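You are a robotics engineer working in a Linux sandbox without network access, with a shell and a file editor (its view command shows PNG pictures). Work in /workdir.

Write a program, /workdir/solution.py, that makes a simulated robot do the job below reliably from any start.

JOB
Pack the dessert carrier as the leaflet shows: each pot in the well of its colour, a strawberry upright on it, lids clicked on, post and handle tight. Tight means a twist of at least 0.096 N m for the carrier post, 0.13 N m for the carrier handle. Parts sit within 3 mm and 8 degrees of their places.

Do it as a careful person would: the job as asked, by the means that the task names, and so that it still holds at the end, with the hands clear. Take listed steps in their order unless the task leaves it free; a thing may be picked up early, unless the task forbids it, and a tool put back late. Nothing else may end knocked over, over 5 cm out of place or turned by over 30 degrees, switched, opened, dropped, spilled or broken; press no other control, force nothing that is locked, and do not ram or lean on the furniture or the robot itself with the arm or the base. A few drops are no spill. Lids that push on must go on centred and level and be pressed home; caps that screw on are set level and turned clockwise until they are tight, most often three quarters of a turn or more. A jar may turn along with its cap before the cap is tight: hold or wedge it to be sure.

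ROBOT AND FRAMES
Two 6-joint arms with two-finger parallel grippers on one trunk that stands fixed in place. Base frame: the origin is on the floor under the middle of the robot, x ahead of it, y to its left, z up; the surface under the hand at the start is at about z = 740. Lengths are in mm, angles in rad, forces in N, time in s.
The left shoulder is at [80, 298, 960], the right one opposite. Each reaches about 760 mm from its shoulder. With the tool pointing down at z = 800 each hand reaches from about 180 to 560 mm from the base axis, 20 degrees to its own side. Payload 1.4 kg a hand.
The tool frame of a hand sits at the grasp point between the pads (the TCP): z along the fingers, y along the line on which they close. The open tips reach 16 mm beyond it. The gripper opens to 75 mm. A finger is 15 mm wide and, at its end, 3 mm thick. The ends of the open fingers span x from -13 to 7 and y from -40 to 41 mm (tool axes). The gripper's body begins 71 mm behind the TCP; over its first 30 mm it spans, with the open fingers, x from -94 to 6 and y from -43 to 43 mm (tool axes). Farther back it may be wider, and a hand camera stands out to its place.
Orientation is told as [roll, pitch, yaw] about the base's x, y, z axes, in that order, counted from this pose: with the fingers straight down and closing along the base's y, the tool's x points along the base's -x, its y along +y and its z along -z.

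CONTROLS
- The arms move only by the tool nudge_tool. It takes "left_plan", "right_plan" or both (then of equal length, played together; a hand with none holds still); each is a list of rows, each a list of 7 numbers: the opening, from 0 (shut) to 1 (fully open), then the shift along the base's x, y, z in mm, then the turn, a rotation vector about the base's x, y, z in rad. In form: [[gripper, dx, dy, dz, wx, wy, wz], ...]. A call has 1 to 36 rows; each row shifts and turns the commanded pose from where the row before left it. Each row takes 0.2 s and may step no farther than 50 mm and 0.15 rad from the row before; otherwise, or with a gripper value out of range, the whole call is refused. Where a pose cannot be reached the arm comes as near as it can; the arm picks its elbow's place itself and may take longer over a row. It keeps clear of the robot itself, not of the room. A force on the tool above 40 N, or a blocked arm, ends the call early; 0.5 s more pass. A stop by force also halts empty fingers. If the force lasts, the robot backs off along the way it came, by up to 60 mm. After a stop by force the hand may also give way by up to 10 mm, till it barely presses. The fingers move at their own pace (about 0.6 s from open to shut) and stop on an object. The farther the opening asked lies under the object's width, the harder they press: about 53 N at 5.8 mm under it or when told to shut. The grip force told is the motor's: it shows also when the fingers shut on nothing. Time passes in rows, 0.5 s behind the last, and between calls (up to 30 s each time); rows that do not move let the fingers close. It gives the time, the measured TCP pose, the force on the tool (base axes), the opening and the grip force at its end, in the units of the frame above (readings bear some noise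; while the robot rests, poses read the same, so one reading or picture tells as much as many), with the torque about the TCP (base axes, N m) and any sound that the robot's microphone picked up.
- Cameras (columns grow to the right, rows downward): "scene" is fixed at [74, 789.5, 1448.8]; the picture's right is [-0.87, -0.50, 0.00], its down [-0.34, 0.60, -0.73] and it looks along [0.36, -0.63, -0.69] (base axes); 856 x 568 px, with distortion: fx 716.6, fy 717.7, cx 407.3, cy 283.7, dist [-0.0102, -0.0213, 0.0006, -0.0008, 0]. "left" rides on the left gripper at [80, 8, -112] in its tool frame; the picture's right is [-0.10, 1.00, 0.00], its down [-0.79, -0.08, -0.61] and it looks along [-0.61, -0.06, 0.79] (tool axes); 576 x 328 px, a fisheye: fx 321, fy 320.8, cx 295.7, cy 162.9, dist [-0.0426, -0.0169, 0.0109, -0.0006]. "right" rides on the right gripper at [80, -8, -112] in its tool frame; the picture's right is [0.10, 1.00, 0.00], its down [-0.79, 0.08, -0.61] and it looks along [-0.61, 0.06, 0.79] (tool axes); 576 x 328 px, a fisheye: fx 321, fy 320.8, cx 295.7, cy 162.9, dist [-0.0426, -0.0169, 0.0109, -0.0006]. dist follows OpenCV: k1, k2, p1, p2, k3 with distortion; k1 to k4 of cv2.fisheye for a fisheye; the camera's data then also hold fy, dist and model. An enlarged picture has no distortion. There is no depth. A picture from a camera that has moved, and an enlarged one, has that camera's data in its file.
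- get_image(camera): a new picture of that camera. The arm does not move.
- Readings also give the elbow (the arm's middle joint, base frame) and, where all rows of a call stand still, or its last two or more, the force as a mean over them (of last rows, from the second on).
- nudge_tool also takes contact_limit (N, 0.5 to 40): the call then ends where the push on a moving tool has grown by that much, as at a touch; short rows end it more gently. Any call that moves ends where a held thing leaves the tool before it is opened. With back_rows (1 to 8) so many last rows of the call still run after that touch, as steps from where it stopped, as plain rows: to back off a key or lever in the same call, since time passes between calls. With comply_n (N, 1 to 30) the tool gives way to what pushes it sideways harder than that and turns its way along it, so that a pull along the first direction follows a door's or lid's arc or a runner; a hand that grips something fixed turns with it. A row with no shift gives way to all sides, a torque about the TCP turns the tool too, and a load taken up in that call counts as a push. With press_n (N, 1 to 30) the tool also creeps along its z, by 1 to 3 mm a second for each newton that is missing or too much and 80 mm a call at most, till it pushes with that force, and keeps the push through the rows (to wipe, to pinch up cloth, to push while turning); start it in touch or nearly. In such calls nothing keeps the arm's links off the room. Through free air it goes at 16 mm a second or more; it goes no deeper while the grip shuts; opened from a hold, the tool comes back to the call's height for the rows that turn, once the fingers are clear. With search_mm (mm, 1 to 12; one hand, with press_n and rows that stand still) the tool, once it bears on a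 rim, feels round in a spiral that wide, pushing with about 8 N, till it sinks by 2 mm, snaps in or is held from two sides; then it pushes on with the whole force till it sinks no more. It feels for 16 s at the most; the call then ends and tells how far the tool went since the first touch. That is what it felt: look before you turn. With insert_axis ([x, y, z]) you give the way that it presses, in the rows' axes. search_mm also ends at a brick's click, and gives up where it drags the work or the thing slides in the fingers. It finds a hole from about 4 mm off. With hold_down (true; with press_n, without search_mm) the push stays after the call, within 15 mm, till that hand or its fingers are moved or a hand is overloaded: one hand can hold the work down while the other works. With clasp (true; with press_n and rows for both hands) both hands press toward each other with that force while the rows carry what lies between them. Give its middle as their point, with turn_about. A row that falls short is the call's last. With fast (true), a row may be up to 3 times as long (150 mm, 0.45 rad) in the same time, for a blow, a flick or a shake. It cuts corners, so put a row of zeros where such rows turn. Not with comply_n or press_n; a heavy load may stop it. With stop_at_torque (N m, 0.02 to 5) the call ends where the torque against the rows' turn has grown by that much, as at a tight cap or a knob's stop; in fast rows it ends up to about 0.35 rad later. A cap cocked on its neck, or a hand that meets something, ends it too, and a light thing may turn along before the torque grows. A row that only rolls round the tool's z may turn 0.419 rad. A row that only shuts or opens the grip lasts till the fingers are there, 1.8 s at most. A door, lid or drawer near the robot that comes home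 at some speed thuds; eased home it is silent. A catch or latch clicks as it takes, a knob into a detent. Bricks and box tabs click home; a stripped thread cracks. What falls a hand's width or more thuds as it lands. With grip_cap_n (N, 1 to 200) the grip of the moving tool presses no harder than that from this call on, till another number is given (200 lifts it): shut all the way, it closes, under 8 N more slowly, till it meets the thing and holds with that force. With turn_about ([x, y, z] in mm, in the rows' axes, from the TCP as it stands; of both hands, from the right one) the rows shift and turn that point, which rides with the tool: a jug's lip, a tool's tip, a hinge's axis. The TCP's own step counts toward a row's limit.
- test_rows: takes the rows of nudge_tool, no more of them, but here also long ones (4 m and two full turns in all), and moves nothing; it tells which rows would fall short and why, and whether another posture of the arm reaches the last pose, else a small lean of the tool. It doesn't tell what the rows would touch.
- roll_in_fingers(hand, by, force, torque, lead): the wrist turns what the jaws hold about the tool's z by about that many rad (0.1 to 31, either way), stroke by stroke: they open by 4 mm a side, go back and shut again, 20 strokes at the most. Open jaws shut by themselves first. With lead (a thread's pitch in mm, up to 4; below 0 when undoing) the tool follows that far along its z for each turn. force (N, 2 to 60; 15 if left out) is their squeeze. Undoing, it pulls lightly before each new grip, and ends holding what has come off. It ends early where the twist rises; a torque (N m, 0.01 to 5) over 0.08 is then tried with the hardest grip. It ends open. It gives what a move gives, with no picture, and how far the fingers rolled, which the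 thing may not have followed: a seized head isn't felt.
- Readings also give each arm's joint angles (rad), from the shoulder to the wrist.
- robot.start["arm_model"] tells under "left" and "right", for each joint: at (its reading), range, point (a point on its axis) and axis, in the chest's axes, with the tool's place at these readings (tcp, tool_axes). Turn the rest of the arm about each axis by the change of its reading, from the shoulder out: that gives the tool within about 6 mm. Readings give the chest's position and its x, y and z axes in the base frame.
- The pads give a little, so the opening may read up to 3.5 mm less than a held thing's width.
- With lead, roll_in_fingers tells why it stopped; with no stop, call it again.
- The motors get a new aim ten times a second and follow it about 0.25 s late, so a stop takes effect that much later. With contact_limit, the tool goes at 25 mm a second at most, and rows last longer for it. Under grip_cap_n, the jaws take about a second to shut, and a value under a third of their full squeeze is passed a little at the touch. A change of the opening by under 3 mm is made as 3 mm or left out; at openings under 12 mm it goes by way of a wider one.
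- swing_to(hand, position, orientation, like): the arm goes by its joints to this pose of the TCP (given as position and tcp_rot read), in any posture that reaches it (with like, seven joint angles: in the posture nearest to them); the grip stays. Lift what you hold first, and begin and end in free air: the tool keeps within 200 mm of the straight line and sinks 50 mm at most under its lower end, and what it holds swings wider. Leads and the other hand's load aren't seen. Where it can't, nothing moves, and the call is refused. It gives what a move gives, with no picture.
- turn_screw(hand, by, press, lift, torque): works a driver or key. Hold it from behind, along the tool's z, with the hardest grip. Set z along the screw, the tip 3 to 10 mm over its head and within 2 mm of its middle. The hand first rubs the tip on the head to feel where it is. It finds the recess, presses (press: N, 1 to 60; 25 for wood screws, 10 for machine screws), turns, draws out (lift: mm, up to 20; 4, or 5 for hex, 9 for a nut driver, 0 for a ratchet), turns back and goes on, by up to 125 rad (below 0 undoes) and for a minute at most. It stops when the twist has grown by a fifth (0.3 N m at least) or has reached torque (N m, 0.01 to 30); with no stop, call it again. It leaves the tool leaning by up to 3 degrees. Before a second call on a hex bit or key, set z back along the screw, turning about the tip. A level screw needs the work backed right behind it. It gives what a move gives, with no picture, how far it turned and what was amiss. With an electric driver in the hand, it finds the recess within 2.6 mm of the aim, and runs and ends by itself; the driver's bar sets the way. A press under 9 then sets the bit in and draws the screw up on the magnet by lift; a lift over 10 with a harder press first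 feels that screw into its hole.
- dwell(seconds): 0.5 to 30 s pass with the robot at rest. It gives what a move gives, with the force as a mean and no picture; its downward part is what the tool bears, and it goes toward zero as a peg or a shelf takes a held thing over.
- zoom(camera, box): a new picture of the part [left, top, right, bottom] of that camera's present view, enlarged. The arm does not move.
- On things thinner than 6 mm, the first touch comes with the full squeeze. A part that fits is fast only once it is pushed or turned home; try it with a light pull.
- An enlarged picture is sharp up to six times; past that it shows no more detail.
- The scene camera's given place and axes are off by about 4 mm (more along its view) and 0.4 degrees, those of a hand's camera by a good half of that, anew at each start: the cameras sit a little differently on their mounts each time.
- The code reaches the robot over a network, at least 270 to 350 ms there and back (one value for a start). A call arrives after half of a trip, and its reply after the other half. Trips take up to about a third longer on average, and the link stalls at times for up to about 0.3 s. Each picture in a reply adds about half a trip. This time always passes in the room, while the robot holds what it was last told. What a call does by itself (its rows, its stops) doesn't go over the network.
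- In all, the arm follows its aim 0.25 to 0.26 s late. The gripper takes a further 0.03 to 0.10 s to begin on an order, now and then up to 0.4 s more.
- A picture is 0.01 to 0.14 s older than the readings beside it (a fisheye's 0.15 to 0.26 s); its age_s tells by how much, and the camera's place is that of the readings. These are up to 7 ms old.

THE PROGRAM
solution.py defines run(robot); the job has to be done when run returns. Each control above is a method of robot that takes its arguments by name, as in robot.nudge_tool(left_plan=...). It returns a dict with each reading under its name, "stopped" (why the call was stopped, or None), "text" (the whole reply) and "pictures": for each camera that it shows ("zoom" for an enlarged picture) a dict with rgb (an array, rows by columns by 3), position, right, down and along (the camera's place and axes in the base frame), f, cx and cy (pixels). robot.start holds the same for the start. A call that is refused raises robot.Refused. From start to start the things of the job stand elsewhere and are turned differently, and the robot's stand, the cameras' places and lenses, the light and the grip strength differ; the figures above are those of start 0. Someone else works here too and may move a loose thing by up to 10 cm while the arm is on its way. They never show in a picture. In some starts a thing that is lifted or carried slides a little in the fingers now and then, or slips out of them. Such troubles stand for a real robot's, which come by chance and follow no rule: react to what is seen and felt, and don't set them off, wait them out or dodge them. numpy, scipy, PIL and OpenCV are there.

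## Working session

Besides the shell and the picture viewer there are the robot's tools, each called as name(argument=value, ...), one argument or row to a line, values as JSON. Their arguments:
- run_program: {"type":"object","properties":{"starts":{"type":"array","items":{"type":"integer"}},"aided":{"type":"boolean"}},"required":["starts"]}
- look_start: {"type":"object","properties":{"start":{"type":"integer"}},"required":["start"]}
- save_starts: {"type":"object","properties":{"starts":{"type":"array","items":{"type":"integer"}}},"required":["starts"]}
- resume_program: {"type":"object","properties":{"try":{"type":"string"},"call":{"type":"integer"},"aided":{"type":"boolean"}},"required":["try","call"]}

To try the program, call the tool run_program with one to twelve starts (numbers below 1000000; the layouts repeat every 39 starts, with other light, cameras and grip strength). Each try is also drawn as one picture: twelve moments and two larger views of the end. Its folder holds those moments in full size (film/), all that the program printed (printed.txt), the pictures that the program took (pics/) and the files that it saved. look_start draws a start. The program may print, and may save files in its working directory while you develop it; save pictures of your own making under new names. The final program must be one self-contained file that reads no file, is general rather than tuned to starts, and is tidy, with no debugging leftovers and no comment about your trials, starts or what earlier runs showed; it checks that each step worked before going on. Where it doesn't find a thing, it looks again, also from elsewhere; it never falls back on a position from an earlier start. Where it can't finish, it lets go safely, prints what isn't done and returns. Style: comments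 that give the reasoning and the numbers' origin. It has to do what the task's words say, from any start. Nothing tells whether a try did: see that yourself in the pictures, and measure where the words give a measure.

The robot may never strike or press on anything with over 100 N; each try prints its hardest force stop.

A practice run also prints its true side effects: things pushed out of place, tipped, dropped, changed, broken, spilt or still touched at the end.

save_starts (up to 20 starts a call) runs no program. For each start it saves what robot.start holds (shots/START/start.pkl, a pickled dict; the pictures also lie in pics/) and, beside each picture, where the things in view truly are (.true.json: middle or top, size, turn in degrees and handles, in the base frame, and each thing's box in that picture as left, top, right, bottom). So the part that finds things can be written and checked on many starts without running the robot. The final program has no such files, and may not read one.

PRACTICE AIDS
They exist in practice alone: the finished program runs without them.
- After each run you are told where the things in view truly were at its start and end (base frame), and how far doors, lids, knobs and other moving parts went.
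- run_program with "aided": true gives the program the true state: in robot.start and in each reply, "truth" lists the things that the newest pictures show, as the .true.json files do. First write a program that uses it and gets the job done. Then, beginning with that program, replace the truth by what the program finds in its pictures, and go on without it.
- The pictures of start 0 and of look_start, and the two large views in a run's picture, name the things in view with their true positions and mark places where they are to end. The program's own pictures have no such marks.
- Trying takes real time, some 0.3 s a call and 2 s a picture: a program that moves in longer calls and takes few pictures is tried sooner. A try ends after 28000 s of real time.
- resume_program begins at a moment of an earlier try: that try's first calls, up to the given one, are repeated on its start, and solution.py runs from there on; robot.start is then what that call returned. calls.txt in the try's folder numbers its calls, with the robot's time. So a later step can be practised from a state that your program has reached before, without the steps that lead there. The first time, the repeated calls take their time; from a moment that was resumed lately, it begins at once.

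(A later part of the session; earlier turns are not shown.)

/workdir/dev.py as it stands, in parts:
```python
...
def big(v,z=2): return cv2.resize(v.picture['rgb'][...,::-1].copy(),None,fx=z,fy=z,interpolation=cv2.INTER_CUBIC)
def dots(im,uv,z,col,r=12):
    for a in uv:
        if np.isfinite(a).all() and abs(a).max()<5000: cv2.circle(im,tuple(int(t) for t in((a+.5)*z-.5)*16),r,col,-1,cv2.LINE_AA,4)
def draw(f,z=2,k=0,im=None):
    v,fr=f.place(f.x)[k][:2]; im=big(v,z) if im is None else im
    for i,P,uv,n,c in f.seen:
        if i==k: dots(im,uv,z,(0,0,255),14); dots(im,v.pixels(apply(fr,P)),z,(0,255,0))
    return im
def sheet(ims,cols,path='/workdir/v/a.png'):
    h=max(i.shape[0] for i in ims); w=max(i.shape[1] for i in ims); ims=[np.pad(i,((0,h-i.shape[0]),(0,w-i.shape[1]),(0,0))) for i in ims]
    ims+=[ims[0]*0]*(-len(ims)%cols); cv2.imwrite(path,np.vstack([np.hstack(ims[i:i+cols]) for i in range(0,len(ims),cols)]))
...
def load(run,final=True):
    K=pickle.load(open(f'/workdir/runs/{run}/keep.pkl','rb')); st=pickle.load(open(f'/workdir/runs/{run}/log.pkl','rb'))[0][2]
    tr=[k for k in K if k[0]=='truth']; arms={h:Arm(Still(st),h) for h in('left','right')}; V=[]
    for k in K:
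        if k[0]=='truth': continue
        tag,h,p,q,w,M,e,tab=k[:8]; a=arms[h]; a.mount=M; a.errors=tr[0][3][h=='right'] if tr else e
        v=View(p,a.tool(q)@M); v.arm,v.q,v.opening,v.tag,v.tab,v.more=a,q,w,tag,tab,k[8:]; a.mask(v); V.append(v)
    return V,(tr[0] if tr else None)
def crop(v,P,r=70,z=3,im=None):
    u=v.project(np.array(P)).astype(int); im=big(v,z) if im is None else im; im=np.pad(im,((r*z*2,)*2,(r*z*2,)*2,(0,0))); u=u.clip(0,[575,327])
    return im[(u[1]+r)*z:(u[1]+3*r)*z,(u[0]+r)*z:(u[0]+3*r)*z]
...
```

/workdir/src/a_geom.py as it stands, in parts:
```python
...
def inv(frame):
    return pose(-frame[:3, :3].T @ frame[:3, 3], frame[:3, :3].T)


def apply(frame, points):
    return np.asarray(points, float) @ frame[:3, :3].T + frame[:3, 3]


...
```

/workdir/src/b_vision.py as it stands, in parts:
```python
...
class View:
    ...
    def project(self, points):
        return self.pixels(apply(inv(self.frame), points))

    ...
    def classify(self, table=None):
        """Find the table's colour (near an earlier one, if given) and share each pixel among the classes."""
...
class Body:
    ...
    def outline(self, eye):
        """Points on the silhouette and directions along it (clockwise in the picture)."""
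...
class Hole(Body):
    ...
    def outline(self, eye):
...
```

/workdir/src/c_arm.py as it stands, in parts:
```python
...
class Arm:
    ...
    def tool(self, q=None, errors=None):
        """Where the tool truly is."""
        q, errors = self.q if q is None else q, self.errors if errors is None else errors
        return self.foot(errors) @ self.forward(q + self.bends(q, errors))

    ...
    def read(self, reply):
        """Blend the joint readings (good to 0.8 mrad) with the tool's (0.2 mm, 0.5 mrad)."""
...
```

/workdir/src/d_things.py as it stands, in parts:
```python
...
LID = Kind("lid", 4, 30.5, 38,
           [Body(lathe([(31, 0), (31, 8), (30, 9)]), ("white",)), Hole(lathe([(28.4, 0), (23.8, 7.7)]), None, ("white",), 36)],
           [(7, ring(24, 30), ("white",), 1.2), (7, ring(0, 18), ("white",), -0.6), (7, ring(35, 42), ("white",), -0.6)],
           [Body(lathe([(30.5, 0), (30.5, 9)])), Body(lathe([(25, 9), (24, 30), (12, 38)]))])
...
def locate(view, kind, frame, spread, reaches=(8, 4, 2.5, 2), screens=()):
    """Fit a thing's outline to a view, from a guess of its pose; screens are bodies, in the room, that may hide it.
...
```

```bash
cd /workdir && cat src/b_vision.py; cat log_tail.py; cat modes.py; cat mk.sh lg.sh; cat dev.py dv.py
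```

```text
# -------------------------------------------------------------------- colour

# Colours relative to the table top's, which cancels each camera's cast and exposure:
# (log R/G, log B/G, least and greatest log brightness, spread of the first two).
PALETTE = {
    "table": [(0.0, 0.0, -0.55, 0.2, 0.035)],
    "white": [(0.19, -0.15, -0.15, 0.5, 0.04)],
    "black": [(0.18, -0.11, -2.2, -0.75, 0.06)],
    "grey": [(0.15, -0.07, -0.75, -0.35, 0.04)],
    "yellow": [(0.24, -0.72, -0.55, 0.25, 0.06), (0.22, -0.52, -0.35, 0.25, 0.055)],
    "pink": [(0.48, -0.04, -0.4, 0.3, 0.05), (0.60, 0.0, -0.5, 0.1, 0.05), (0.38, -0.04, -0.3, 0.25, 0.04)],
    "purple": [(0.28, 0.18, -0.55, 0.1, 0.06), (0.42, 0.38, -0.8, -0.1, 0.07)],
    "brown": [(0.36, -0.23, -0.75, -0.2, 0.06), (0.56, -0.36, -1.3, -0.45, 0.07)],
    "red": [(1.2, -0.12, -1.6, -0.6, 0.17)],
    "blue": [(-0.48, 0.29, -0.9, -0.1, 0.09)],
    "wood": [(0.34, -0.48, -0.4, 0.15, 0.04)],
    "green": [(-0.06, -0.29, -0.4, 0.15, 0.045)],
    "floor": [(0.68, -0.38, -0.45, 0.1, 0.06)],
}
FLAVOURS = ("yellow", "pink", "purple", "brown")
DARK = 8.0  # added before taking logarithms, so that the grain in dark pixels stays small


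def log_colour(rgb, table):
    level = np.log(rgb + DARK) - np.log(table + DARK)
    return np.stack([level[..., 0] - level[..., 1], level[..., 2] - level[..., 1], level.mean(-1)])


class View:
    """A picture with its lens, its colour classes and the camera's pose (x right, y down, z along)."""

    def __init__(self, picture, frame):
        self.picture, self.frame = picture, frame
        self.rgb = picture["rgb"]
        self.height, self.width = self.rgb.shape[:2]
        self.hidden = np.zeros((self.height, self.width), np.uint8)
        self.classes, self.table = {}, None

    def pixels(self, points):
        """Where points, given in the camera's frame, appear."""
        lens, (x, y, z) = self.picture, np.moveaxis(points, -1, 0)
        k = lens.get("dist")
        if lens.get("model") == "fisheye":
            radius = np.maximum(np.hypot(x, y), 1e-9)
            angle = np.minimum(np.arctan2(radius, z), 1.5)
            scale = angle * np.polyval([k[3], k[2], k[1], k[0], 1], angle ** 2) / radius
            u, v = x * scale, y * scale
        else:
            u, v = x / np.maximum(z, 1), y / np.maximum(z, 1)
            if k is not None:
                r2 = np.minimum(u * u + v * v, 1.5)
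                scale = np.polyval([k[4], k[1], k[0], 1], r2)
                u, v = (u * scale + 2 * k[2] * u * v + k[3] * (r2 + 2 * u * u),
                        v * scale + 2 * k[3] * u * v + k[2] * (r2 + 2 * v * v))
        return np.stack([lens["cx"] + lens["f"] * u, lens["cy"] + lens.get("fy", lens["f"]) * v], -1)

    def project(self, points):
        return self.pixels(apply(inv(self.frame), points))

    def visible(self, uv):
        u, v = np.moveaxis(np.rint(uv).astype(int), -1, 0)
        inside = (u >= 2) & (v >= 2) & (u < self.width - 2) & (v < self.height - 2)
        return inside & (self.hidden[v.clip(0, self.height - 1), u.clip(0, self.width - 1)] == 0)

    def colours(self, uv):
        return np.stack([map_coordinates(self.rgb[..., c], [uv[..., 1], uv[..., 0]], float, 1, "nearest")
                         for c in range(3)], -1)

    def classify(self, table=None):
        """Find the table's colour (near an earlier one, if given) and share each pixel among the classes."""
        smooth = cv2.GaussianBlur(self.rgb.astype(np.float32), (0, 0), 0.6)
        few = smooth[::3, ::3][self.hidden[::3, ::3] == 0]
        if table is None:  # the table is the commonest colour that is bluer than it is red
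            blue = few[(few[:, 2] > 1.06 * few[:, 0]) & (few[:, 2] < 1.8 * few[:, 0]) & (few[:, 1] > few[:, 0])
                       & (few[:, 1] > 60)]
            table = np.median(blue if len(blue) > 50 else few, axis=0)
        for spread in (0.08, 0.05):
            u, v, level = log_colour(few, table)
            same = few[(np.hypot(u, v) < spread) & (abs(level) < 0.5)]
            if len(same) > 400:
                same = same[same[:, 1] >= np.percentile(same[:, 1], 25)]  # without the shadows
                table = np.median(same, axis=0)
        self.table, colour = table, log_colour(smooth, table).astype(np.float32)
        scores = {}
        for name, kinds in PALETTE.items():
            best = np.full(self.hidden.shape, 1e3, np.float32)
            for u, v, low, high, spread in kinds:
                shades = [(u, v, low, high)]
                for level in np.arange(high, low, -0.1):  # bright shades are clipped in overexposed pictures
                    rgb = (table + DARK) * np.exp(np.array([u, 0, v]) - (u + v) / 3 + level) - DARK
                    if rgb.max() > 255 and (rgb.min() < 215 or name in ("table", "white")):
                        clipped = log_colour(np.minimum(rgb, 255), table)
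                        shades.append((*clipped, clipped[2]))
                for a, b, low, high in np.float32(shades):
                    hue = ((colour[0] - a) ** 2 + (colour[1] - b) ** 2) / np.float32(spread ** 2)
                    best = np.minimum(best, hue + 100 * (colour[2] - colour[2].clip(low, high)) ** 2)
            scores[name] = 1 / (1 + best / 4) ** 4
        total = sum(scores.values()) + 1e-4
        self.classes = {name: (255 * score / total).astype(np.uint8) for name, score in scores.items()}
        return self

    def share(self, names, uv):
        """How far the colour at some pixels is one of the named ones, from 0 to 1."""
        image, maps = sum(self.classes[name] for name in names), uv.reshape(-1, *uv.shape[-2:]).astype(np.float32)
        return cv2.remap(image, maps, None, cv2.INTER_LINEAR).reshape(uv.shape[:-1]) / np.float32(255)


# ------------------------------------------------------------------ outlines

RING = np.linspace(0, 2 * np.pi, 72, endpoint=False)


def lathe(profile, at=(0, 0, 0)):
    """Points on the circles (radius, height) of a turned shape."""
    return np.vstack([np.c_[r * np.cos(RING), r * np.sin(RING), np.full(len(RING), z)] for r, z in profile]) + at


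def rounded_box(half, radius, at):
    arc = np.linspace(0, np.pi / 2, 4)
    corner = np.array([[np.cos(a) * np.cos(b), np.cos(a) * np.sin(b), np.sin(a)] for a in arc for b in arc])
    corner = corner * radius + np.array(half) - radius
    return np.vstack([corner * sign for sign in itertools.product((1, -1), repeat=3)]) + at


def seen_from(eye, points, target):
    """Pinhole picture of points from eye, looking at target; its axes are right-handed like a camera's."""
    along = (target - eye) / norm(target - eye)
    right = np.cross([0.31, 0.9, 0.13], along)
    right /= norm(right)
    rays = points - eye
    flat = np.c_[rays @ right, rays @ np.cross(along, right)]
    return (1000 * flat / np.maximum(rays @ along, 1)[:, None]).astype(np.float32)


def within(polygon, points, margin=0.0):
    """Which points lie inside a convex polygon, or less than margin outside it."""
    hull = cv2.convexHull(polygon)[:, 0]
    edge = np.roll(hull, -1, axis=0) - hull
    normal = np.c_[edge[:, 1], -edge[:, 0]] / np.maximum(norm(edge), 1e-9)[:, None]
    return ((points @ normal.T - (hull * normal).sum(1)) < margin).all(1)


class Body:
    """A convex piece of a thing; its silhouette has the colours `inside` on one side, `outside` on the other.

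    Where it is `faint`, a mere step in shade counts as an edge too, if less. With no colours
    given, it is a mirror that looks darker than what lies behind it.
    """

    def __init__(self, points, inside=None, outside=None, count=60, faint=False):
        self.points, self.inside, self.outside, self.count, self.faint = points, inside, outside, count, faint

    def outline(self, eye):
        """Points on the silhouette and directions along it (clockwise in the picture)."""
        flat = seen_from(eye, self.points, self.points.mean(0))
        first = cv2.convexHull(flat, returnPoints=False)[:, 0]
        second = np.roll(first, -1)
        length = norm(flat[second] - flat[first])
        ends = np.cumsum(length)
        marks = (np.arange(self.count) + 0.5) * ends[-1] / self.count
        k = np.searchsorted(ends, marks)
        step = self.points[second[k]] - self.points[first[k]]
        return self.points[second[k]] - step * ((ends[k] - marks) / length[k])[:, None], step

    def covers(self, eye, points, margin=8.0):
        target = self.points.mean(0)
        return within(seen_from(eye, self.points, target), seen_from(eye, points, target), margin)


class Hole(Body):
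    """What shows through a stack of circles; `inside` is the colour seen through them."""

    def outline(self, eye):
        circles = self.points.reshape(-1, len(RING), 3)
        flat = seen_from(eye, self.points, self.points.mean(0)).reshape(len(circles), -1, 2)
        points, steps = [], []
        for k, circle in enumerate(circles):
            keep = np.arange(len(RING)) % max(1, len(RING) // self.count) == 0
            for other in set(range(len(circles))) - {k}:
                keep &= within(flat[other], flat[k])
            turn = np.sign(cv2.contourArea(flat[k], oriented=True))
            points.append(circle[keep])
            steps.append(turn * (np.roll(circle, -1, axis=0) - np.roll(circle, 1, axis=0))[keep])
        return np.vstack(points), np.vstack(steps)


def find_edges(view, uv, normal, body, reach):
    """Along each outward normal: the offset of the step between the body's colours, and how clear it is."""
    pace = 0.5 if reach < 10 else 1.0
    side = int(round(2.0 / pace))
    offsets = np.arange(-reach - 3, reach + 3 + pace / 2, pace)
    line = uv[:, None] + normal[:, None] * offsets[None, :, None]
    along = normal[:, None, ::-1] * [-1, 1]
    lines = np.stack([line - along, line, line + along])
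    colours = view.colours(lines).mean(0)
    if body.inside or body.outside:
        inner = view.share(body.inside, lines).mean(0) if body.inside else None
        outer = view.share(body.outside, lines).mean(0) if body.outside else None
        inner, outer = 1 - outer if inner is None else inner, 1 - inner if outer is None else outer
        if body.faint:
            inner, outer = (inner, np.maximum(outer, 0.4)) if body.inside else (np.maximum(inner, 0.4), outer)
        step = np.roll(inner, side, axis=1) * np.roll(outer, -side, axis=1)
    else:
        level = np.log(colours.mean(-1) + DARK)
        step = np.clip(5 * (np.roll(level, -side, axis=1) - np.roll(level, side, axis=1)), 0, 1)
    change = gaussian_filter1d(colours, 0.6 / pace, axis=1, order=1) / pace
    slope = norm(change) / view.table.mean()
    score = step * np.minimum(slope, 0.08) * np.exp(-0.5 * (offsets / reach) ** 2) * (abs(offsets) <= reach)
    row, k = np.arange(len(uv)), score.argmax(1).clip(3, len(offsets) - 4)
    clear = step[row, k] * (slope[row, k] > 0.02)
    # The edge lies where the colour changes fastest from the one side's to the other's.
    far = (k + 2 * side).clip(0, len(offsets) - 1), (k - 2 * side).clip(0, len(offsets) - 1)
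    rate = (change * (colours[row, far[0]] - colours[row, far[1]])[:, None]).sum(-1)
    for _ in range(side + 1):
        k = (k + np.argmax([rate[row, k - 1], rate[row, k], rate[row, k + 1]], axis=0) - 1).clip(1, len(offsets) - 2)
    before, peak, after = rate[row, k - 1], rate[row, k], rate[row, k + 1]
    found = offsets[k] + pace * np.clip(0.5 * (before - after) / np.minimum(before - 2 * peak + after, -1e-6), -1, 1)
    return found, clear * view.visible(uv + normal * found[:, None])


class Fit:
    """Moves a model until its outlines lie on the pictures' edges.

    place(x) lists (view, the thing's pose in the camera's frame, bodies, screens); screens are
    bodies in the thing's frame that hide what lies behind them. x stays near `start` within `spread`.
    """

    def __init__(self, place, start, spread, reaches=(10, 5, 3, 2), first=None):
        self.place, start, spread = place, np.array(start, float), np.array(spread, float)
        self.x = start.copy() if first is None else np.array(first, float)
        self.support, self.count, self.cover = 0.0, 0, np.diag(spread ** 2)
        for reach in reaches:
            self.measure(reach)
            if sum(len(seen[1]) for seen in self.seen) < 6:
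                self.support, self.count = 0.0, 0
                return
            clear = np.concatenate([seen[4] for seen in self.seen])
            for scale in (reach / 2, reach / 4, max(0.5, reach / 6)):
                miss = self.misses(self.x)
                slopes = np.stack([(self.misses(self.x + 1e-3 * d) - miss) * 1e3 for d in np.diag(spread)], 1)
                # Neighbouring edge points err alike, so each counts as if it were good to 1.5 px only.
                weight = clear / (1 + (miss / scale) ** 2) ** 2 / 1.5 ** 2
                normal = slopes.T * weight @ slopes + np.eye(len(spread))
                self.x -= spread * np.linalg.solve(normal, slopes.T @ (weight * miss) + (self.x - start) / spread)
        self.cover = np.linalg.inv(normal) * np.outer(spread, spread)
        self.count = int((abs(self.misses(self.x)) < 1.3).sum())
        self.support = self.count / max(self.expected, 1)

    def measure(self, reach):
        self.seen, self.expected = [], 0
        for index, (view, frame, bodies, screens) in enumerate(self.place(self.x)):
            eye = inv(frame)[:3, 3]
            for body in bodies:
                points, steps = body.outline(eye)
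                if not len(points):
                    continue
                uv = view.pixels(apply(frame, points))
                along = view.pixels(apply(frame, points + 0.01 * steps / norm(steps)[:, None])) - uv
                normal = along[:, ::-1] * [1, -1] / np.maximum(norm(along), 1e-9)[:, None]
                keep = view.visible(uv)
                for screen in screens:
                    if screen is not body:
                        keep &= ~screen.covers(eye, points)
                self.expected += keep.sum()
                if keep.any():
                    points, uv, normal = points[keep], uv[keep], normal[keep]
                    found, clear = find_edges(view, uv, normal, body, reach)
                    good = clear > 0.25
                    self.seen.append((index, points[good], (uv + normal * found[:, None])[good], normal[good],
                                      clear[good]))

    def misses(self, x):
        placed = self.place(x)
        return np.concatenate([((placed[i][0].pixels(apply(placed[i][1], points)) - uv) * normal).sum(1)
                               for i, points, uv, normal, _ in self.seen])




import pickle as _pk, time as _tm, traceback as _tb
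np.set_printoptions(linewidth=200,suppress=True,precision=2)
class _Log:
    def __init__(s,r): s._r=r; s.start=r.start; s.Refused=r.Refused; s.L=[('start',{},r.start)]; s.f=open('dev.txt','w')
    def __getattr__(s,n):
        f=getattr(s._r,n)
        def g(**k):
            r=f(**k); s.L.append((n,k,r))
            if r.get('stopped'): s.say('STOPPED',n,r['stopped'])
            for w in ('click','thud','crack'):
                if w in r.get('text',''): s.say('SOUND',w)
            return r
        return g
    def say(s,*a): print(len(s.L)-1,*a,file=s.f,flush=True)
DEG=np.array([1,1,1,57.3,57.3,57.3])
def keep(tag,v,*more): KEEP.append((f'{len(LOG.L)-1} '+tag,v.arm.name,v.picture,v.q,v.opening,v.arm.mount.copy(),v.arm.errors.copy(),v.arm.table,*more))
_run=run
def run(robot):
    global say,KEEP,LOG
    L=LOG=_Log(robot); say=L.say; KEEP=[]; t=_tm.time()
    try: _run(L)
    except Exception: say(_tb.format_exc()); print(_tb.format_exc()[-700:])
    finally:
        _pk.dump(L.L,open('log.pkl','wb')); _pk.dump(KEEP,open('keep.pkl','wb')); print('real',round(_tm.time()-t),'cpu',round(_tm.process_time()),'calls',len(L.L))

import copyreg as _cr, os as _os
class _P(_pk.Pickler):
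    def persistent_id(s,o):
        if o is LOG: return ('robot',)
        if isinstance(o,Kind): return ('kind',_KINDS.index(o))
        if isinstance(o,type) and o.__name__ in globals() and globals()[o.__name__] is o and o.__module__==Kind.__module__: return ('cls',o.__name__)
        if isinstance(o,View): return ('none',)
class _U(_pk.Unpickler):
    def persistent_load(s,p): return {'robot':lambda:LOG,'kind':lambda:_KINDS[p[1]],'cls':lambda:globals()[p[1]],'none':lambda:None}[p[0]]()
_KINDS=[BASE,POST,PACK,*POTS.values(),BERRY,LID,DISC,LAID_HANDLE,HANDLE]+[k for k in list(globals().values()) if isinstance(k,Kind)]
def checkpoint(W,tag):
    say('CKPT',tag,LOG.L[-1][2].get('t'))
    with open(f'ck_{len(LOG.L)-1}.pkl','wb') as f: _P(f).dump(W)
def restore(path): return _U(open(path,'rb')).load()
import dv,sys
M=eval(sys.argv[1]); T=int(sys.argv[2]) if len(sys.argv)>2 else 2
open('/workdir/ex12.py','w').write(f'''

TRIES={T}
MODES={[(dv.start(s)['right_position']+dv.start(s)['left_position'],m) for s,m in M.items()]!r}
def dev_steps(W,S):
    p=np.r_[W.robot.start['right_position'],W.robot.start['left_position']]; mode=next((m for q,m in MODES if norm(p-q)<8),'all')
    pick={{'lid':lambda n:'find' in n or 'yellow' in n or 'brown' in n,'handle':lambda n:not any(w in n for w in('pot','pack')),'base':lambda n:any(w in n for w in('find','base','post')),'all':lambda n:True,'fruit':lambda n:'find' in n or 'pot' in n}}[mode]
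    return [s for s in S if pick(s[0]) or 'back' in s[0]]
''')
#!/bin/sh
cat src/*.py "$@" log_tail.py > solution.py && python3 -m py_compile solution.py && wc -l solution.py
#!/bin/sh
# lg.sh run pattern [width]
grep -E "$2" runs/$1/dev.txt | sed 's/  */ /g; s/\[ /[/g; s/ \]/]/g' | cut -c1-${3:-150}
import glob,pickle,time,json,os,sys
exec(''.join(open(f).read() for f in sorted(glob.glob('/workdir/src/*.py'))))
np.set_printoptions(linewidth=200,suppress=True,precision=2)
COL=dict(table=(170,140,110),white=(255,255,255),black=(0,0,0),grey=(110,110,110),yellow=(0,255,255),pink=(200,150,255),purple=(200,0,160),brown=(20,60,120),red=(0,0,255),blue=(255,60,0),wood=(90,170,210),green=(80,200,80),floor=(0,120,255))
def classimg(v): return sum(v.classes[k][...,None]*np.array(c) /255 for k,c in COL.items()).astype(np.uint8)
def big(v,z=2): return cv2.resize(v.picture['rgb'][...,::-1].copy(),None,fx=z,fy=z,interpolation=cv2.INTER_CUBIC)
def dots(im,uv,z,col,r=12):
    for a in uv:
        if np.isfinite(a).all() and abs(a).max()<5000: cv2.circle(im,tuple(int(t) for t in((a+.5)*z-.5)*16),r,col,-1,cv2.LINE_AA,4)
def draw(f,z=2,k=0,im=None):
    v,fr=f.place(f.x)[k][:2]; im=big(v,z) if im is None else im
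    for i,P,uv,n,c in f.seen:
        if i==k: dots(im,uv,z,(0,0,255),14); dots(im,v.pixels(apply(fr,P)),z,(0,255,0))
    return im
def sheet(ims,cols,path='/workdir/v/a.png'):
    h=max(i.shape[0] for i in ims); w=max(i.shape[1] for i in ims); ims=[np.pad(i,((0,h-i.shape[0]),(0,w-i.shape[1]),(0,0))) for i in ims]
    ims+=[ims[0]*0]*(-len(ims)%cols); cv2.imwrite(path,np.vstack([np.hstack(ims[i:i+cols]) for i in range(0,len(ims),cols)]))
class Still:
    class Refused(Exception): pass
    def __init__(s,st): s.start=st
    def get_image(s,camera): return s.start
def start(s): return pickle.load(open(f'/workdir/shots/{s}/start.pkl','rb'))
DEG=np.array([1,1,1,57.3,57.3,57.3])
def load(run,final=True):
    K=pickle.load(open(f'/workdir/runs/{run}/keep.pkl','rb')); st=pickle.load(open(f'/workdir/runs/{run}/log.pkl','rb'))[0][2]
    tr=[k for k in K if k[0]=='truth']; arms={h:Arm(Still(st),h) for h in('left','right')}; V=[]
    for k in K:
        if k[0]=='truth': continue
        tag,h,p,q,w,M,e,tab=k[:8]; a=arms[h]; a.mount=M; a.errors=tr[0][3][h=='right'] if tr else e
        v=View(p,a.tool(q)@M); v.arm,v.q,v.opening,v.tag,v.tab,v.more=a,q,w,tag,tab,k[8:]; a.mask(v); V.append(v)
    return V,(tr[0] if tr else None)
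def crop(v,P,r=70,z=3,im=None):
    u=v.project(np.array(P)).astype(int); im=big(v,z) if im is None else im; im=np.pad(im,((r*z*2,)*2,(r*z*2,)*2,(0,0))); u=u.clip(0,[575,327])
    return im[(u[1]+r)*z:(u[1]+3*r)*z,(u[0]+r)*z:(u[0]+3*r)*z]
def tagxy(v): return eval(v.tag[v.tag.index('['):])

def history(run,name):
    L=pickle.load(open(f'/workdir/runs/{run}/log.pkl','rb')); a=Arm(Still(L[0][2]),name); C=a.forward(a.q); H=[]
    for i,(n,k,r) in enumerate(L):
        if n=='swing_to' and k['hand']==name: C=pose(k['position'],Rotation.from_euler('xyz',k['orientation']).as_matrix()@DOWN_AXES)
        if n=='nudge_tool' and name+'_plan' in k:
            rows=[]
            for row in k[name+'_plan']: C=nudged(C,np.array(row[1:])); rows.append(a.backward(C))
            a.read(r); H.append((i,np.array(rows),a.q.copy(),a.width,a.force,a.torque))
    return a,H
import json,pickle,numpy as np,cv2
def truth(s):
    T={}
    for c in ('scene','left','right'):
        for t in json.load(open(f'shots/{s}/pics/000_{c}.true.json'))['things']:
            T[(t['name'],tuple(t['centre']))]=t
    return list(T.values())
def start(s): return pickle.load(open(f'shots/{s}/start.pkl','rb'))
def proj(p,X):
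    X=np.asarray(X,float)-np.array(p['position'])
    x,y,z=X@np.array(p['right']),X@np.array(p['down']),X@np.array(p['along'])
    m=p.get('model'); d=p.get('dist')
    if m=='fisheye':
        r=np.hypot(x,y); th=np.arctan2(r,z); t2=th*th
        k=th*(1+t2*(d[0]+t2*(d[1]+t2*(d[2]+t2*d[3]))))/np.maximum(r,1e-9); u,v=x*k,y*k
    else:
        u,v=x/z,y/z
        if m:
            r2=u*u+v*v; k=1+r2*(d[0]+r2*(d[1]+r2*d[4]))
            u,v=u*k+2*d[2]*u*v+d[3]*(r2+2*u*u),v*k+d[2]*(r2+2*v*v)+2*d[3]*u*v
    return np.stack([p['cx']+p['f']*u,p['cy']+p.get('fy',p['f'])*v],-1)
def top(p,z=740,x0=100,x1=950,y0=-800,y1=800,res=2.5):
    xs=np.arange(x1,x0,-res); ys=np.arange(y1,y0,-res)
    G=np.stack(list(np.meshgrid(xs,ys,indexing='ij'))+[np.full((len(xs),len(ys)),z)],-1)
    uv=proj(p,G).astype(np.float32)
    return cv2.remap(p['rgb'][...,::-1].copy(),uv[...,0],uv[...,1],cv2.INTER_LINEAR)
```

```bash
cd /workdir && ls runs/ | tail -12; ls runs/015_start10 runs/015_start10/film; sed 's/  */ /g' runs/015_start10/dev.txt | awk '$1>=195 && $1<=262' | cut -c1-170; sed -n 250,260p runs/015_start10/calls.txt | cut -c1-250
```

```text
013_start19
013_start23
013_start8
013_start9
014_start0
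014_start19
015_start10
015_start12
015_start23
015_start33
015_start8
015_start9
runs/015_start10:
calls.txt
ck_181.pkl
ck_202.pkl
ck_236.pkl
ck_346.pkl
ck_48.pkl
ck_75.pkl
dev.txt
film
film.png
keep.pkl
log.pkl
pics
printed.txt
solution.py

runs/015_start10/film:
00_0s.png
01_29s.png
02_71s.png
03_96s.png
04_143s.png
05_199s.png
06_267s.png
07_337s.png
08_428s.png
09_533s.png
10_712s.png
11_854s.png
195 held keeper disc 0.83 69 [-0.16 0.16 -0.45 -0.07 -0.05 0.04] [0.36 0.28 0.25 0.31 0.35 0.53]
196 aim [0.43 0.5 ]
197 dip [0. 0.] [-0.56 -1.46 21.1 -1.6 1.13 -0.29] [0.58 0.3 0.42]
198 lower [-0.23 -1.25 1.88 -1.46 1.15 -0.26] [-0.11 -0.7 6.87]
202 CHECK keeper disc 0.91 67 [-0.72 -0.12 2.28 0. -0.14 -0. ]
202 CKPT put the keeper disc on None
202 plan handle [ 304.38 -346.19 747.77] 1.3 1 0.26 1
202 travel right 0 -4.0 [ 308.23 -353.07 835.36]
204 hover handle [-0.07 -0.55 0.33 -0. -0.01 -0.14]
206 near 0.99 68 [ 0.53 0.42 0.18 -0. -0. 0.11]
210 grip handle 17.3 34.7 0.1 [ 0.9 -0.58 1.22 0.07 -0.3 -0.08]
212 held handle 0.82 50 [ 0.48 0.64 -0.31 0.09 0.07 0.36] [0.41 0.28 0.69 0.56 1.09 0.38]
212 meeting [[ 0.76 0.61 -0.2 300. ]
212 travel right 0 -2.5 [267.58 102.77 970.3 ]
214 travel left 0 -4.0 [ 264.9 172.95 1101.12]
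217 offer 0.94 34 [-2.95 -1.96 -0.42 0.25 -0.57 -0.61]
219 near 1.0 29 [-0.35 -0.33 -0.48 0.02 -0.03 -0.07]
223 grip handle 19.7 34.5 -0.3 [ 0.78 -0.02 -0.77 0.14 0.11 -0.15]
226 travel right 0 -4.0 [ 253.07 -405.47 1020. ]
228 travel left 830 1.7 [409.69 146.95 806.07]
230 held handle 1.0 28 [-1.4 0.11 0.17 -0.01 -0.05 0.05] [0.48 0.29 1.12 0.57 1.28 0.45]
231 aim [3.76 0.08]
232 aim [ 0.77 -1.48]
233 dip [0. 0.] [ 0.72 0.49 1.3 0.36 -0.04 -0.01] [-0.47 0.2 5.73]
236 CKPT stand the handle up 563.0
236 plan handle [408.72 148.49 740. ] 0.5 0 0.26 0
236 travel left 0 -4.0 [393.25 157.42 851.59]
238 hover handle [ 1.02 0.31 0.02 -0.03 0.02 179.59]
240 near 0.98 65 [-1.58 0.47 0.32 -0.03 -0.01 0.12]
247 grip handle 0.0 0.1 -4.5 [ 8.39 1.88 -13.11 1.98 0.11 61.76]
249 plan handle [408.16 149.27 740.33] 0.5 0 0.26 1
249 travel left 0 -4.0 [392.69 158.36 851.91]
251 unspotted 0.0 0
251 travel left 0 -4.0 [ 250. 300. 1020.]
253 travel left 0 -4.0 [ 206.34 436.33 1020. ]
256 travel left 0 0.1 [ 363.95 428.51 1020. ]
257 STOPPED nudge_tool stopped in row 4 (left hand): the force on the tool passed its limit at 40 N (the readings are from after the stop); the commanded pose is now the 
258 TROUBLE the left arm was stopped on its way: stopped in row 4 (left hand): the force on the tool passed its limit at 40 N (the readings are from after the stop); the 
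259 travel left 0 -4.0 [ 250. 300. 1020.]
261 travel left 0 -4.0 [ 206.34 436.33 1020. ]
250 614.2 s nudge_tool
251 614.6 s get_image
252 617.5 s nudge_tool
253 617.8 s get_image
254 622.2 s nudge_tool
255 625.3 s nudge_tool
256 625.6 s get_image
257 627.9 s nudge_tool
258 629.0 s swing_to
259 633.6 s nudge_tool
260 637.7 s nudge_tool
```

```bash
cd /workdir && cat > t_stop.py <<'E'
exec(open('dev.py').read())
L=pickle.load(open('runs/015_start10/log.pkl','rb'))
for i in range(249,262):
    n,k,r=L[i]
    print(i,n,len(k.get('left_plan',[])),r.get('t'),r.get('left_position'),r.get('left_force'),r.get('left_joint angles'),r.get('left_width'),r.get('heard'))
print(np.array(L[257][1]['left_plan'])); print(L[257][2]['text'][:900])
print(L[257][2].keys())
print(L[257][2]['right_position'])
E
python3 t_stop.py; cat runs/015_start10/printed.txt | cut -c1-200
```

```text
249 nudge_tool 27 607.5 [419.6, 122.6, 861.5] [-1.8, 1.7, 0.1] [0.435, 0.548, 0.0, 1.58, 1.08, 1.747, 2.042] 42.2 None
250 nudge_tool 29 614.2 [395.9, 137.4, 868.1] [1.4, -0.8, 0.3] [0.428, 0.401, 0.0, 1.773, 0.827, 1.286, -1.107] 42.2 None
251 get_image 0 None None None None None None
252 nudge_tool 35 617.5 [391.8, 137.4, 888.1] [-1.3, 0.1, -0.2] [0.447, 0.415, 0.0, 1.667, 1.133, 1.314, -1.998] 42.2 None
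253 get_image 0 None None None None None None
254 nudge_tool 36 622.2 [518.4, 3.1, 787.1] [-2.1, 1.2, 0.5] [0.497, 1.381, 0.0, 0.367, 1.155, 1.356, 0.159] 42.2 None
255 nudge_tool 11 625.3 [456.1, 18.7, 799.9] [6.5, -0.1, 1.6] [0.529, 0.775, 0.0, 1.51, 0.538, 1.545, 1.058] 42.0 None
256 get_image 0 None None None None None None
257 nudge_tool 27 627.9 [513.9, -71.2, 772.3] [2.4, -2.5, 0.1] [0.62, 1.218, 0.0, 0.782, 0.759, 1.567, 1.059] 42.2 None
258 swing_to 0 629.0 [513.7, -70.8, 771.9] [0.1, -0.2, 0.7] [0.62, 1.218, 0.0, 0.787, 0.757, 1.567, 1.058] 42.2 None
259 nudge_tool 19 633.6 [476.2, -40.1, 964.1] [-0.6, -0.8, -0.8] [0.611, 0.869, 0.0, 0.686, 1.199, 1.562, 1.049] 42.2 None
260 nudge_tool 16 637.7 [265.1, 288.6, 1022.1] [0.2, 0.1, 0.0] [-0.178, -0.243, 0.0, 1.874, 1.463, 1.531, 1.192] 42.2 None
261 get_image 0 None None None None None None
[[  0.56  21.82 -37.28 -19.65  -0.01  -0.02  -0.03]
 [  0.56  21.82 -37.28 -19.65  -0.01  -0.02  -0.03]
 [  0.56  21.82 -37.28 -19.65  -0.01  -0.02  -0.03]
 [  0.56  21.82 -37.28 -19.65  -0.01  -0.02  -0.03]
 [  0.56  21.82 -37.28 -19.65  -0.01  -0.02  -0.03]
 [  0.56  21.82 -37.28 -19.65  -0.01  -0.02  -0.03]
 [  0.56  21.82 -37.28 -19.65  -0.01  -0.02  -0.03]
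 [  0.56  21.82 -37.28 -19.65  -0.01  -0.02  -0.03]
 [  0.56  21.82 -37.28 -19.65  -0.01  -0.02  -0.03]
 [  0.56  21.82 -37.28 -19.65  -0.01  -0.02  -0.03]
 [  0.56  21.82 -37.28 -19.65  -0.01  -0.02  -0.03]
 [  0.56  14.03  20.64  30.54  -0.01  -0.03   0.  ]
 [  0.56   9.22  37.14  19.13   0.02  -0.    -0.  ]
 [  0.56   5.61  38.05  19.15   0.03  -0.    -0.  ]
 [  0.56   1.88  38.55  19.15   0.03  -0.    -0.  ]
 [  0.56  -1.92  38.65  19.14   0.03  -0.    -0.  ]
 [  0.56  -5.78  38.27  19.13   0.03  -0.    -0.  ]
 [  0.56  -9.42  41.51  18.45   0.05  -0.     0.  ]
 [  0.56 -13.86  36.44  19.1    0.03   0.    -0.  ]
 [  0.56 -17.71  34.79  19.03   0.03   0.    -0.  ]
 [  0.56 -21.5   32.65  18.94   0.03   0.    -0.  ]
 [  0.56 -21.61  26.08  16.29   0.02   0.    -0.  ]
 [  0.56 -12.91  13.27   8.81   0.01   0.    -0.  ]
 [  0.56  -4.75   4.5    3.09   0.     0.    -0.  ]
 [  0.56   0.     0.     0.     0.     0.     0.  ]
 [  0.56   0.     0.     0.     0.     0.     0.  ]
 [  0.56   0.     0.     0.     0.     0.     0.  ]]
t: 627.9
left_position: [513.9, -71.2, 772.3]
left_tcp_rot: [-0.337, -0.18, 0.469]
left_force: [2.4, -2.5, 0.1]
left_torque: [0.08, 0.0, -0.02]
left_width: 42.2
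left_gripper_force: 0.1
left_joint angles: [0.62, 1.218, 0.0, 0.782, 0.759, 1.567, 1.059]
left_elbow: [278.0, 145.0, 1050.9]
left hand out of reach, approached as far as the arm can: row 4 (row 4: the arm is stretched; short by 36.0 mm and 0.035 rad)
right_position: [239.3, -407.8, 1019.8]
right_tcp_rot: [-0.016, 0.063, -0.531]
right_force: [0.1, -0.5, 0.2]
right_torque: [0.03, -0.03, -0.03]
right_width: 29.3
right_gripper_force: 0.1
right_joint angles: [-0.529, -0.007, 0.0, 1.686, 1.524, 1.587, 0.002]
right_elbow: [76.1, -308.9, 1224.0]
left joints allow a turn about the tool's z of: [0.873, -0.873]
chest position: [0.0, -0.1, 960.0]
chest axes: [[1.0, 0.0, 0.0], [0.0, 1.0, 0.0], [0.0, 0.0, 1.0]]
stops so far: 1, the hardest at 
dict_keys(['stopped', 'text', 't', 'left_position', 'left_tcp_rot', 'left_force', 'left_torque', 'left_width', 'left_gripper_force', 'left_joint angles', 'left_elbow', 'left hand out of reach, approached as far as the arm can', 'right_position', 'right_tcp_rot', 'right_force', 'right_torque', 'right_width', 'right_gripper_force', 'right_joint angles', 'right_elbow', "left joints allow a turn about the tool's z of", 'chest position', 'chest axes', 'stops so far', 'stopped in row 4 (left hand)', 'pictures'])
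[239.3, -407.8, 1019.8]
T 259 the left arm was stopped on its way: stopped in row 4 (left hand): the force on the tool passed its limit at 40 N (the readings are from after the stop); the commanded pose is now the measured o
T 347 no handle is to be seen
Stopped because no handle is to be seen. Not done: put the handle on; tighten the handle; draw the hands back.
real 673 cpu 64 calls 348
```

```bash
cd /workdir && cat > t_keys.py <<'E'
import pickle,glob,collections,re,sys
C=collections.Counter(); EX={}
for f in sorted(glob.glob('runs/01[345]*/log.pkl')):
    L=pickle.load(open(f,'rb'))
    for i,(n,k,r) in enumerate(L):
        for key in r:
            kk=re.sub(r'left|right|\d+','',key)
            C[kk]+=1; EX.setdefault(kk,[]).append((f[5:-8],i,str(r[key])[:110]))
for k,c in C.items():
    if c<400: print(repr(k),c,EX[k][:8] if 'reach' in k or 'heard' in k else EX[k][:2])
E
python3 t_keys.py
```

```text
'arm_model' 12 [('013_start19', 0, "{'left': {'at': [0.30264, 0.26546, 0.0, 1.60378, 1.27008, 1.57987, 0.29897], 'range': [[-2.58309, 3.01942], [-"), ('013_start23', 0, "{'left': {'at': [0.4208, 0.07714, 0.0, 1.64532, 1.42244, 1.5612, 0.41801], 'range': [[-2.58309, 3.01942], [-1.")]
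'stopped in row  ( hand)' 11 [('013_start19', 146, 'the torque grew by the amount asked; the commanded pose is now the measured one'), ('013_start19', 159, 'the torque grew by the amount asked; the commanded pose is now the measured one')]
'. times; it has an f, cx and cy of its own' 8 [('014_start0', 43, ''), ('014_start0', 45, '')]
' hand out of reach, approached as far as the arm can' 11 [('014_start0', 50, 'row 25 (row 25: joint 4 at its end (1 is at the shoulder); short by 4.0 mm and 0.017 rad)'), ('014_start0', 52, 'row 25 (row 25: joint 4 at its end (1 is at the shoulder); short by 4.0 mm and 0.017 rad)'), ('014_start0', 56, 'row 8 (row 8: joint 4 at its end (1 is at the shoulder); short by 7.0 mm and 0.035 rad)'), ('014_start0', 65, 'row 9 (row 9: joint 4 at its end (1 is at the shoulder); short by 4.0 mm and 0.017 rad)'), ('015_start10', 239, 'row 17 (row 17: joint 6 at its end (1 is at the shoulder); short by 2.0 mm and 0.105 rad)'), ('015_start10', 252, 'row 8 (row 8: joint 6 at its end (1 is at the shoulder); short by 2.0 mm and 0.122 rad)'), ('015_start10', 254, "row 15 (row 15: the arm can't take that pose from this posture; short by 5.0 mm and 0.035 rad)"), ('015_start10', 257, 'row 4 (row 4: the arm is stretched; short by 36.0 mm and 0.035 rad)')]
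' hand would fall short' 6 [('014_start0', 69, "row 13, 14, 15, 16, 17, 18, 19, 20, 21 (row 13: the arm would meet the robot's body; short by 5.0 mm and 0.0 r"), ('014_start0', 71, "row 20, 21 (row 20: the arm would meet the robot's body; short by 7.0 mm and 0.0 rad; no clear posture reaches")]
'stops so far' 49 [('015_start10', 257, '1, the hardest at 40 N'), ('015_start10', 258, '1, the hardest at 40 N')]
'heard' 4 [('015_start8', 157, 'snap'), ('015_start8', 189, 'snap'), ('015_start9', 207, 'snap'), ('015_start9', 236, 'snap')]
```

```bash
cd /workdir && sed 's/  */ /g; s/\[ /[/g' runs/015_start8/dev.txt | awk '$1>=136 && $1<=200' | cut -c1-150
```

```text
136 near 0.57 54 [-0.02 0.11 0.87 -0.01 0. 0. ]
143 grip lid 56.7 7.7 0.2 [0.96 0.84 1.07 0.03 -0.54 0.11]
144 put -0.6 2
144 travel right 900 0.0 [356.34 -121.93 872.59]
146 held lid 0.32 25 [-0.75 0.02 -0.3 -0.01 0.18 0. ] [0.79 0.45 1.42 0.56 0.89 0.57]
146 base 0.85 129 [-1.77 -1.1 0.4 0.07 -0.02 -0.02] [0.32 0.47 0.59 0.36 0.27 0.22]
148 aim [1.9 2.67]
149 aim [1.32 0.72]
150 aim [-0.86 -0.86]
151 aim [-0.68 -0.5 ]
152 aim [1.12 0.11]
153 dip [0. 0.] [1.28 0.63 4.66 0.3 -0.04 -0.06] [-1.54 -1.01 5.31]
154 press 5 [1.05 0.58 4.11 0.29 0.07 -0.04] [-1.06 -0.49 6.48] 56.3
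155 press 8 [0.67 0.83 3.93 0.27 0.08 0.06] [-0.99 0.14 9.31] 56.3
156 press 11 [-1.2 -0.16 -6.45 -0.4 1.17 0.13] [-0.24 -0.18 8.62] 59.5
157 press 14 [0.05 -0.74 -11.03 -0.66 1.2 0.07] [0.07 -0.54 13.48] 59.5
158 press 18 [-0.07 -0.49 -12.83 -0.88 1.5 0.11] [-1.27 -0.69 20.8 ] 59.5
159 press 22 [-4.83 -6.3 -42.69 -2.77 2.96 0.33] [2.04 0.79 12.5 ] 56.8
160 press 26 [-5.36 -6.72 -46.67 -3.44 3.43 0.4 ] [-1.9 -0.04 27.32] 56.7
164 base 0.78 184 [2.19 -1.95 1.52 0.1 -0.14 -0.42] [0.22 0.38 0.48 0.25 0.24 0.18]
164 CHECK lid 0.46 43 [0.3 1.38 -1.21 -0.03 0.1 0. ]
164 CKPT click a lid onto the yellow pot None
164 plan lid [416.52 -315.35 740.25] 1.2 1 0.26 0
164 travel right 900 1.0 [397.65 -315.35 827.35]
166 hover lid [-1.13 -0.49 0.3 -0. -0.02 0. ]
168 near 0.56 52 [0.58 2.3 0.77 0. 0.02 -0. ]
176 grip lid 56.9 8.1 1.1 [-0.81 0.65 -0.67 -0.07 0.25 -0.04]
177 put -0.0 7
177 travel right 830 1.7 [456.12 -78.04 874.26]
179 held lid 0.38 31 [1.2 0.17 -0.85 -0.01 -1.1 0.01] [0.54 0.36 1.2 0.54 1.15 0.57]
179 base 0.62 128 [-3.04 0.96 0.15 0.07 0. 0.33] [0.39 0.4 0.58 0.23 0.26 0.25]
181 aim [-0.63 1.52]
182 aim [-1. -1.33]
183 aim [1.14 1.12]
184 aim [0.42 0.5 ]
185 dip [0. 0.] [0.49 0.7 3.95 -0.14 0.97 -0.18] [-0.78 -0.43 3.6 ]
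186 press 5 [0.36 0.97 3.6 -0.16 0.99 -0.17] [-0.03 -0.08 6.15] 56.9
187 press 8 [0.23 1.02 1.09 -0.28 1.07 -0.14] [0.57 -0.03 6.94] 56.9
188 press 11 [-0.5 0.29 -7.32 -0.54 1.51 -0.17] [-0.22 -0.23 8.81] 59.7
189 press 14 [-0.91 -0.8 -12.45 -0.89 1.78 -0.19] [-1.2 -0.22 12.78] 59.9
190 press 18 [-3.55 -3.47 -45.9 -1.97 2.85 0.17] [0.8 0.77 8.27] 56.9
191 press 22 [-2.93 -2.45 -47.86 -1.83 2.58 0.3 ] [-2.19 -1.39 22.95] 56.7
192 press 26 [-4.75 -3.46 -49.82 -2.09 2.8 0.36] [-2.05 -1.19 26.86] 56.7
196 base 0.67 142 [2.02 -2.17 0.77 0.11 0.05 -0.14] [0.28 0.32 0.36 0.24 0.26 0.22]
196 CHECK lid 0.33 30 [-0.86 0.7 -1.02 -0.1 0.09 -0. ]
196 CKPT click a lid onto the brown pot None
196 travel right 0 0.0 [253.07 -405.47 1020. ]
197 CKPT draw the hands back 422.9
```

```bash
cd /workdir && cat > t_lid.py <<'E'
exec(open('dev.py').read())
ims=[]
for run in ('015_start8','015_start9'):
    V,_=load(run)
    for v in V:
        if 'held lid' in v.tag or 'check lid' in v.tag or 'near lid' in v.tag:
            print(run,v.tag)
            if len(ims)<9: ims.append(big(v,1))
sheet(ims,3)
E
python3 t_lid.py
```

```text
015_start8 136 near lid
015_start8 146 held lid
015_start8 164 check lid
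015_start8 168 near lid
015_start8 179 held lid
015_start8 196 check lid
015_start9 192 near lid
015_start9 199 held lid
015_start9 214 check lid
015_start9 218 near lid
015_start9 226 held lid
015_start9 243 check lid
015_start9 278 near lid
015_start9 288 held lid
015_start9 308 check lid
```

View /workdir/v/a.png

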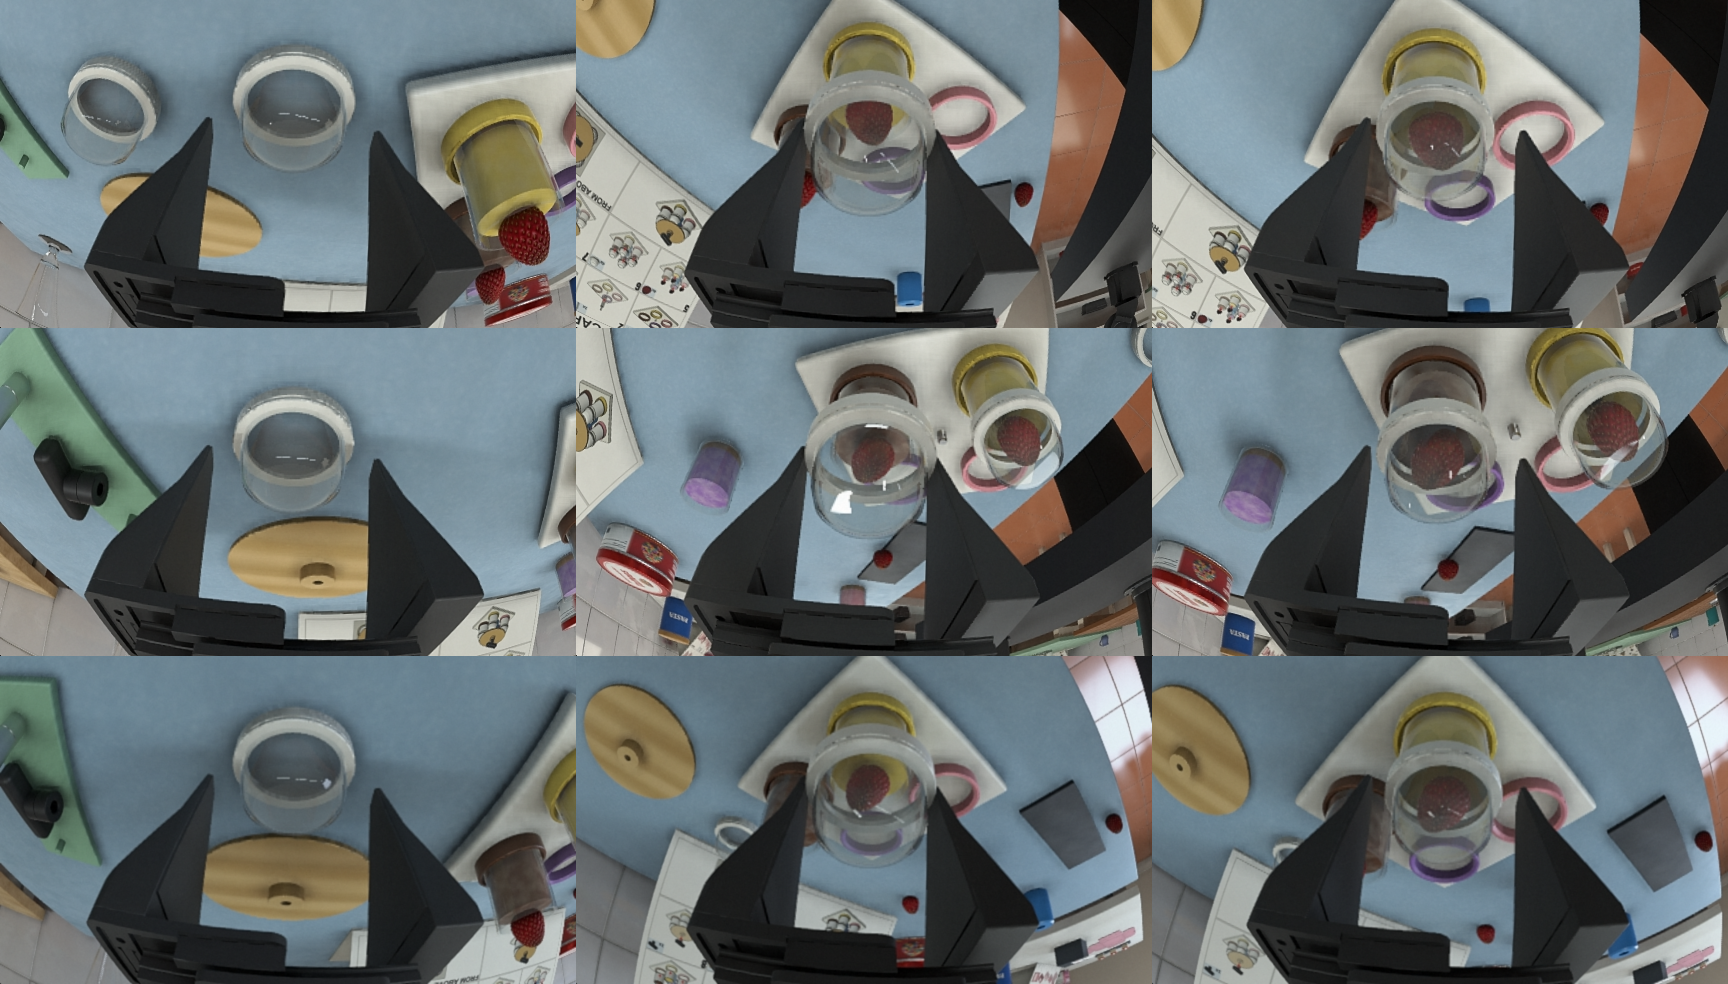

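```bash
cd /workdir && cat > t_lid.py <<'E'
exec(open('dev.py').read())
ims=[]
for run in ('015_start8','015_start9'):
    V,_=load(run)
    for v in V:
        if v.tag.split(' ',1)[1] in('held lid','check lid','near lid') and len(ims)<6:
            v.classify(v.tab); fr=v.more[0] if 'held' not in v.tag else v.arm.tool(v.q)@v.more[0]
            f=locate(v,LID,fr,(1,1,.01,0)); z=4
            im=draw(f,z); eye=inv(f.frame)@v.frame
            for b in LID.bodies: dots(im,v.project(apply(f.frame,b.outline(eye[:3,3])[0])),z,(255,0,0),10)
            print(v.tag,f.support,f.count)
            ims.append(crop(v,f.frame[:3,3]+[0,0,12],75,z,im))
sheet(ims,3)
E
python3 t_lid.py
```

```text
136 near lid 0.5851063829787234 55
146 held lid 0.3076923076923077 24
164 check lid 0.46808510638297873 44
168 near lid 0.5591397849462365 52
179 held lid 0.35802469135802467 29
196 check lid 0.40217391304347827 37
```

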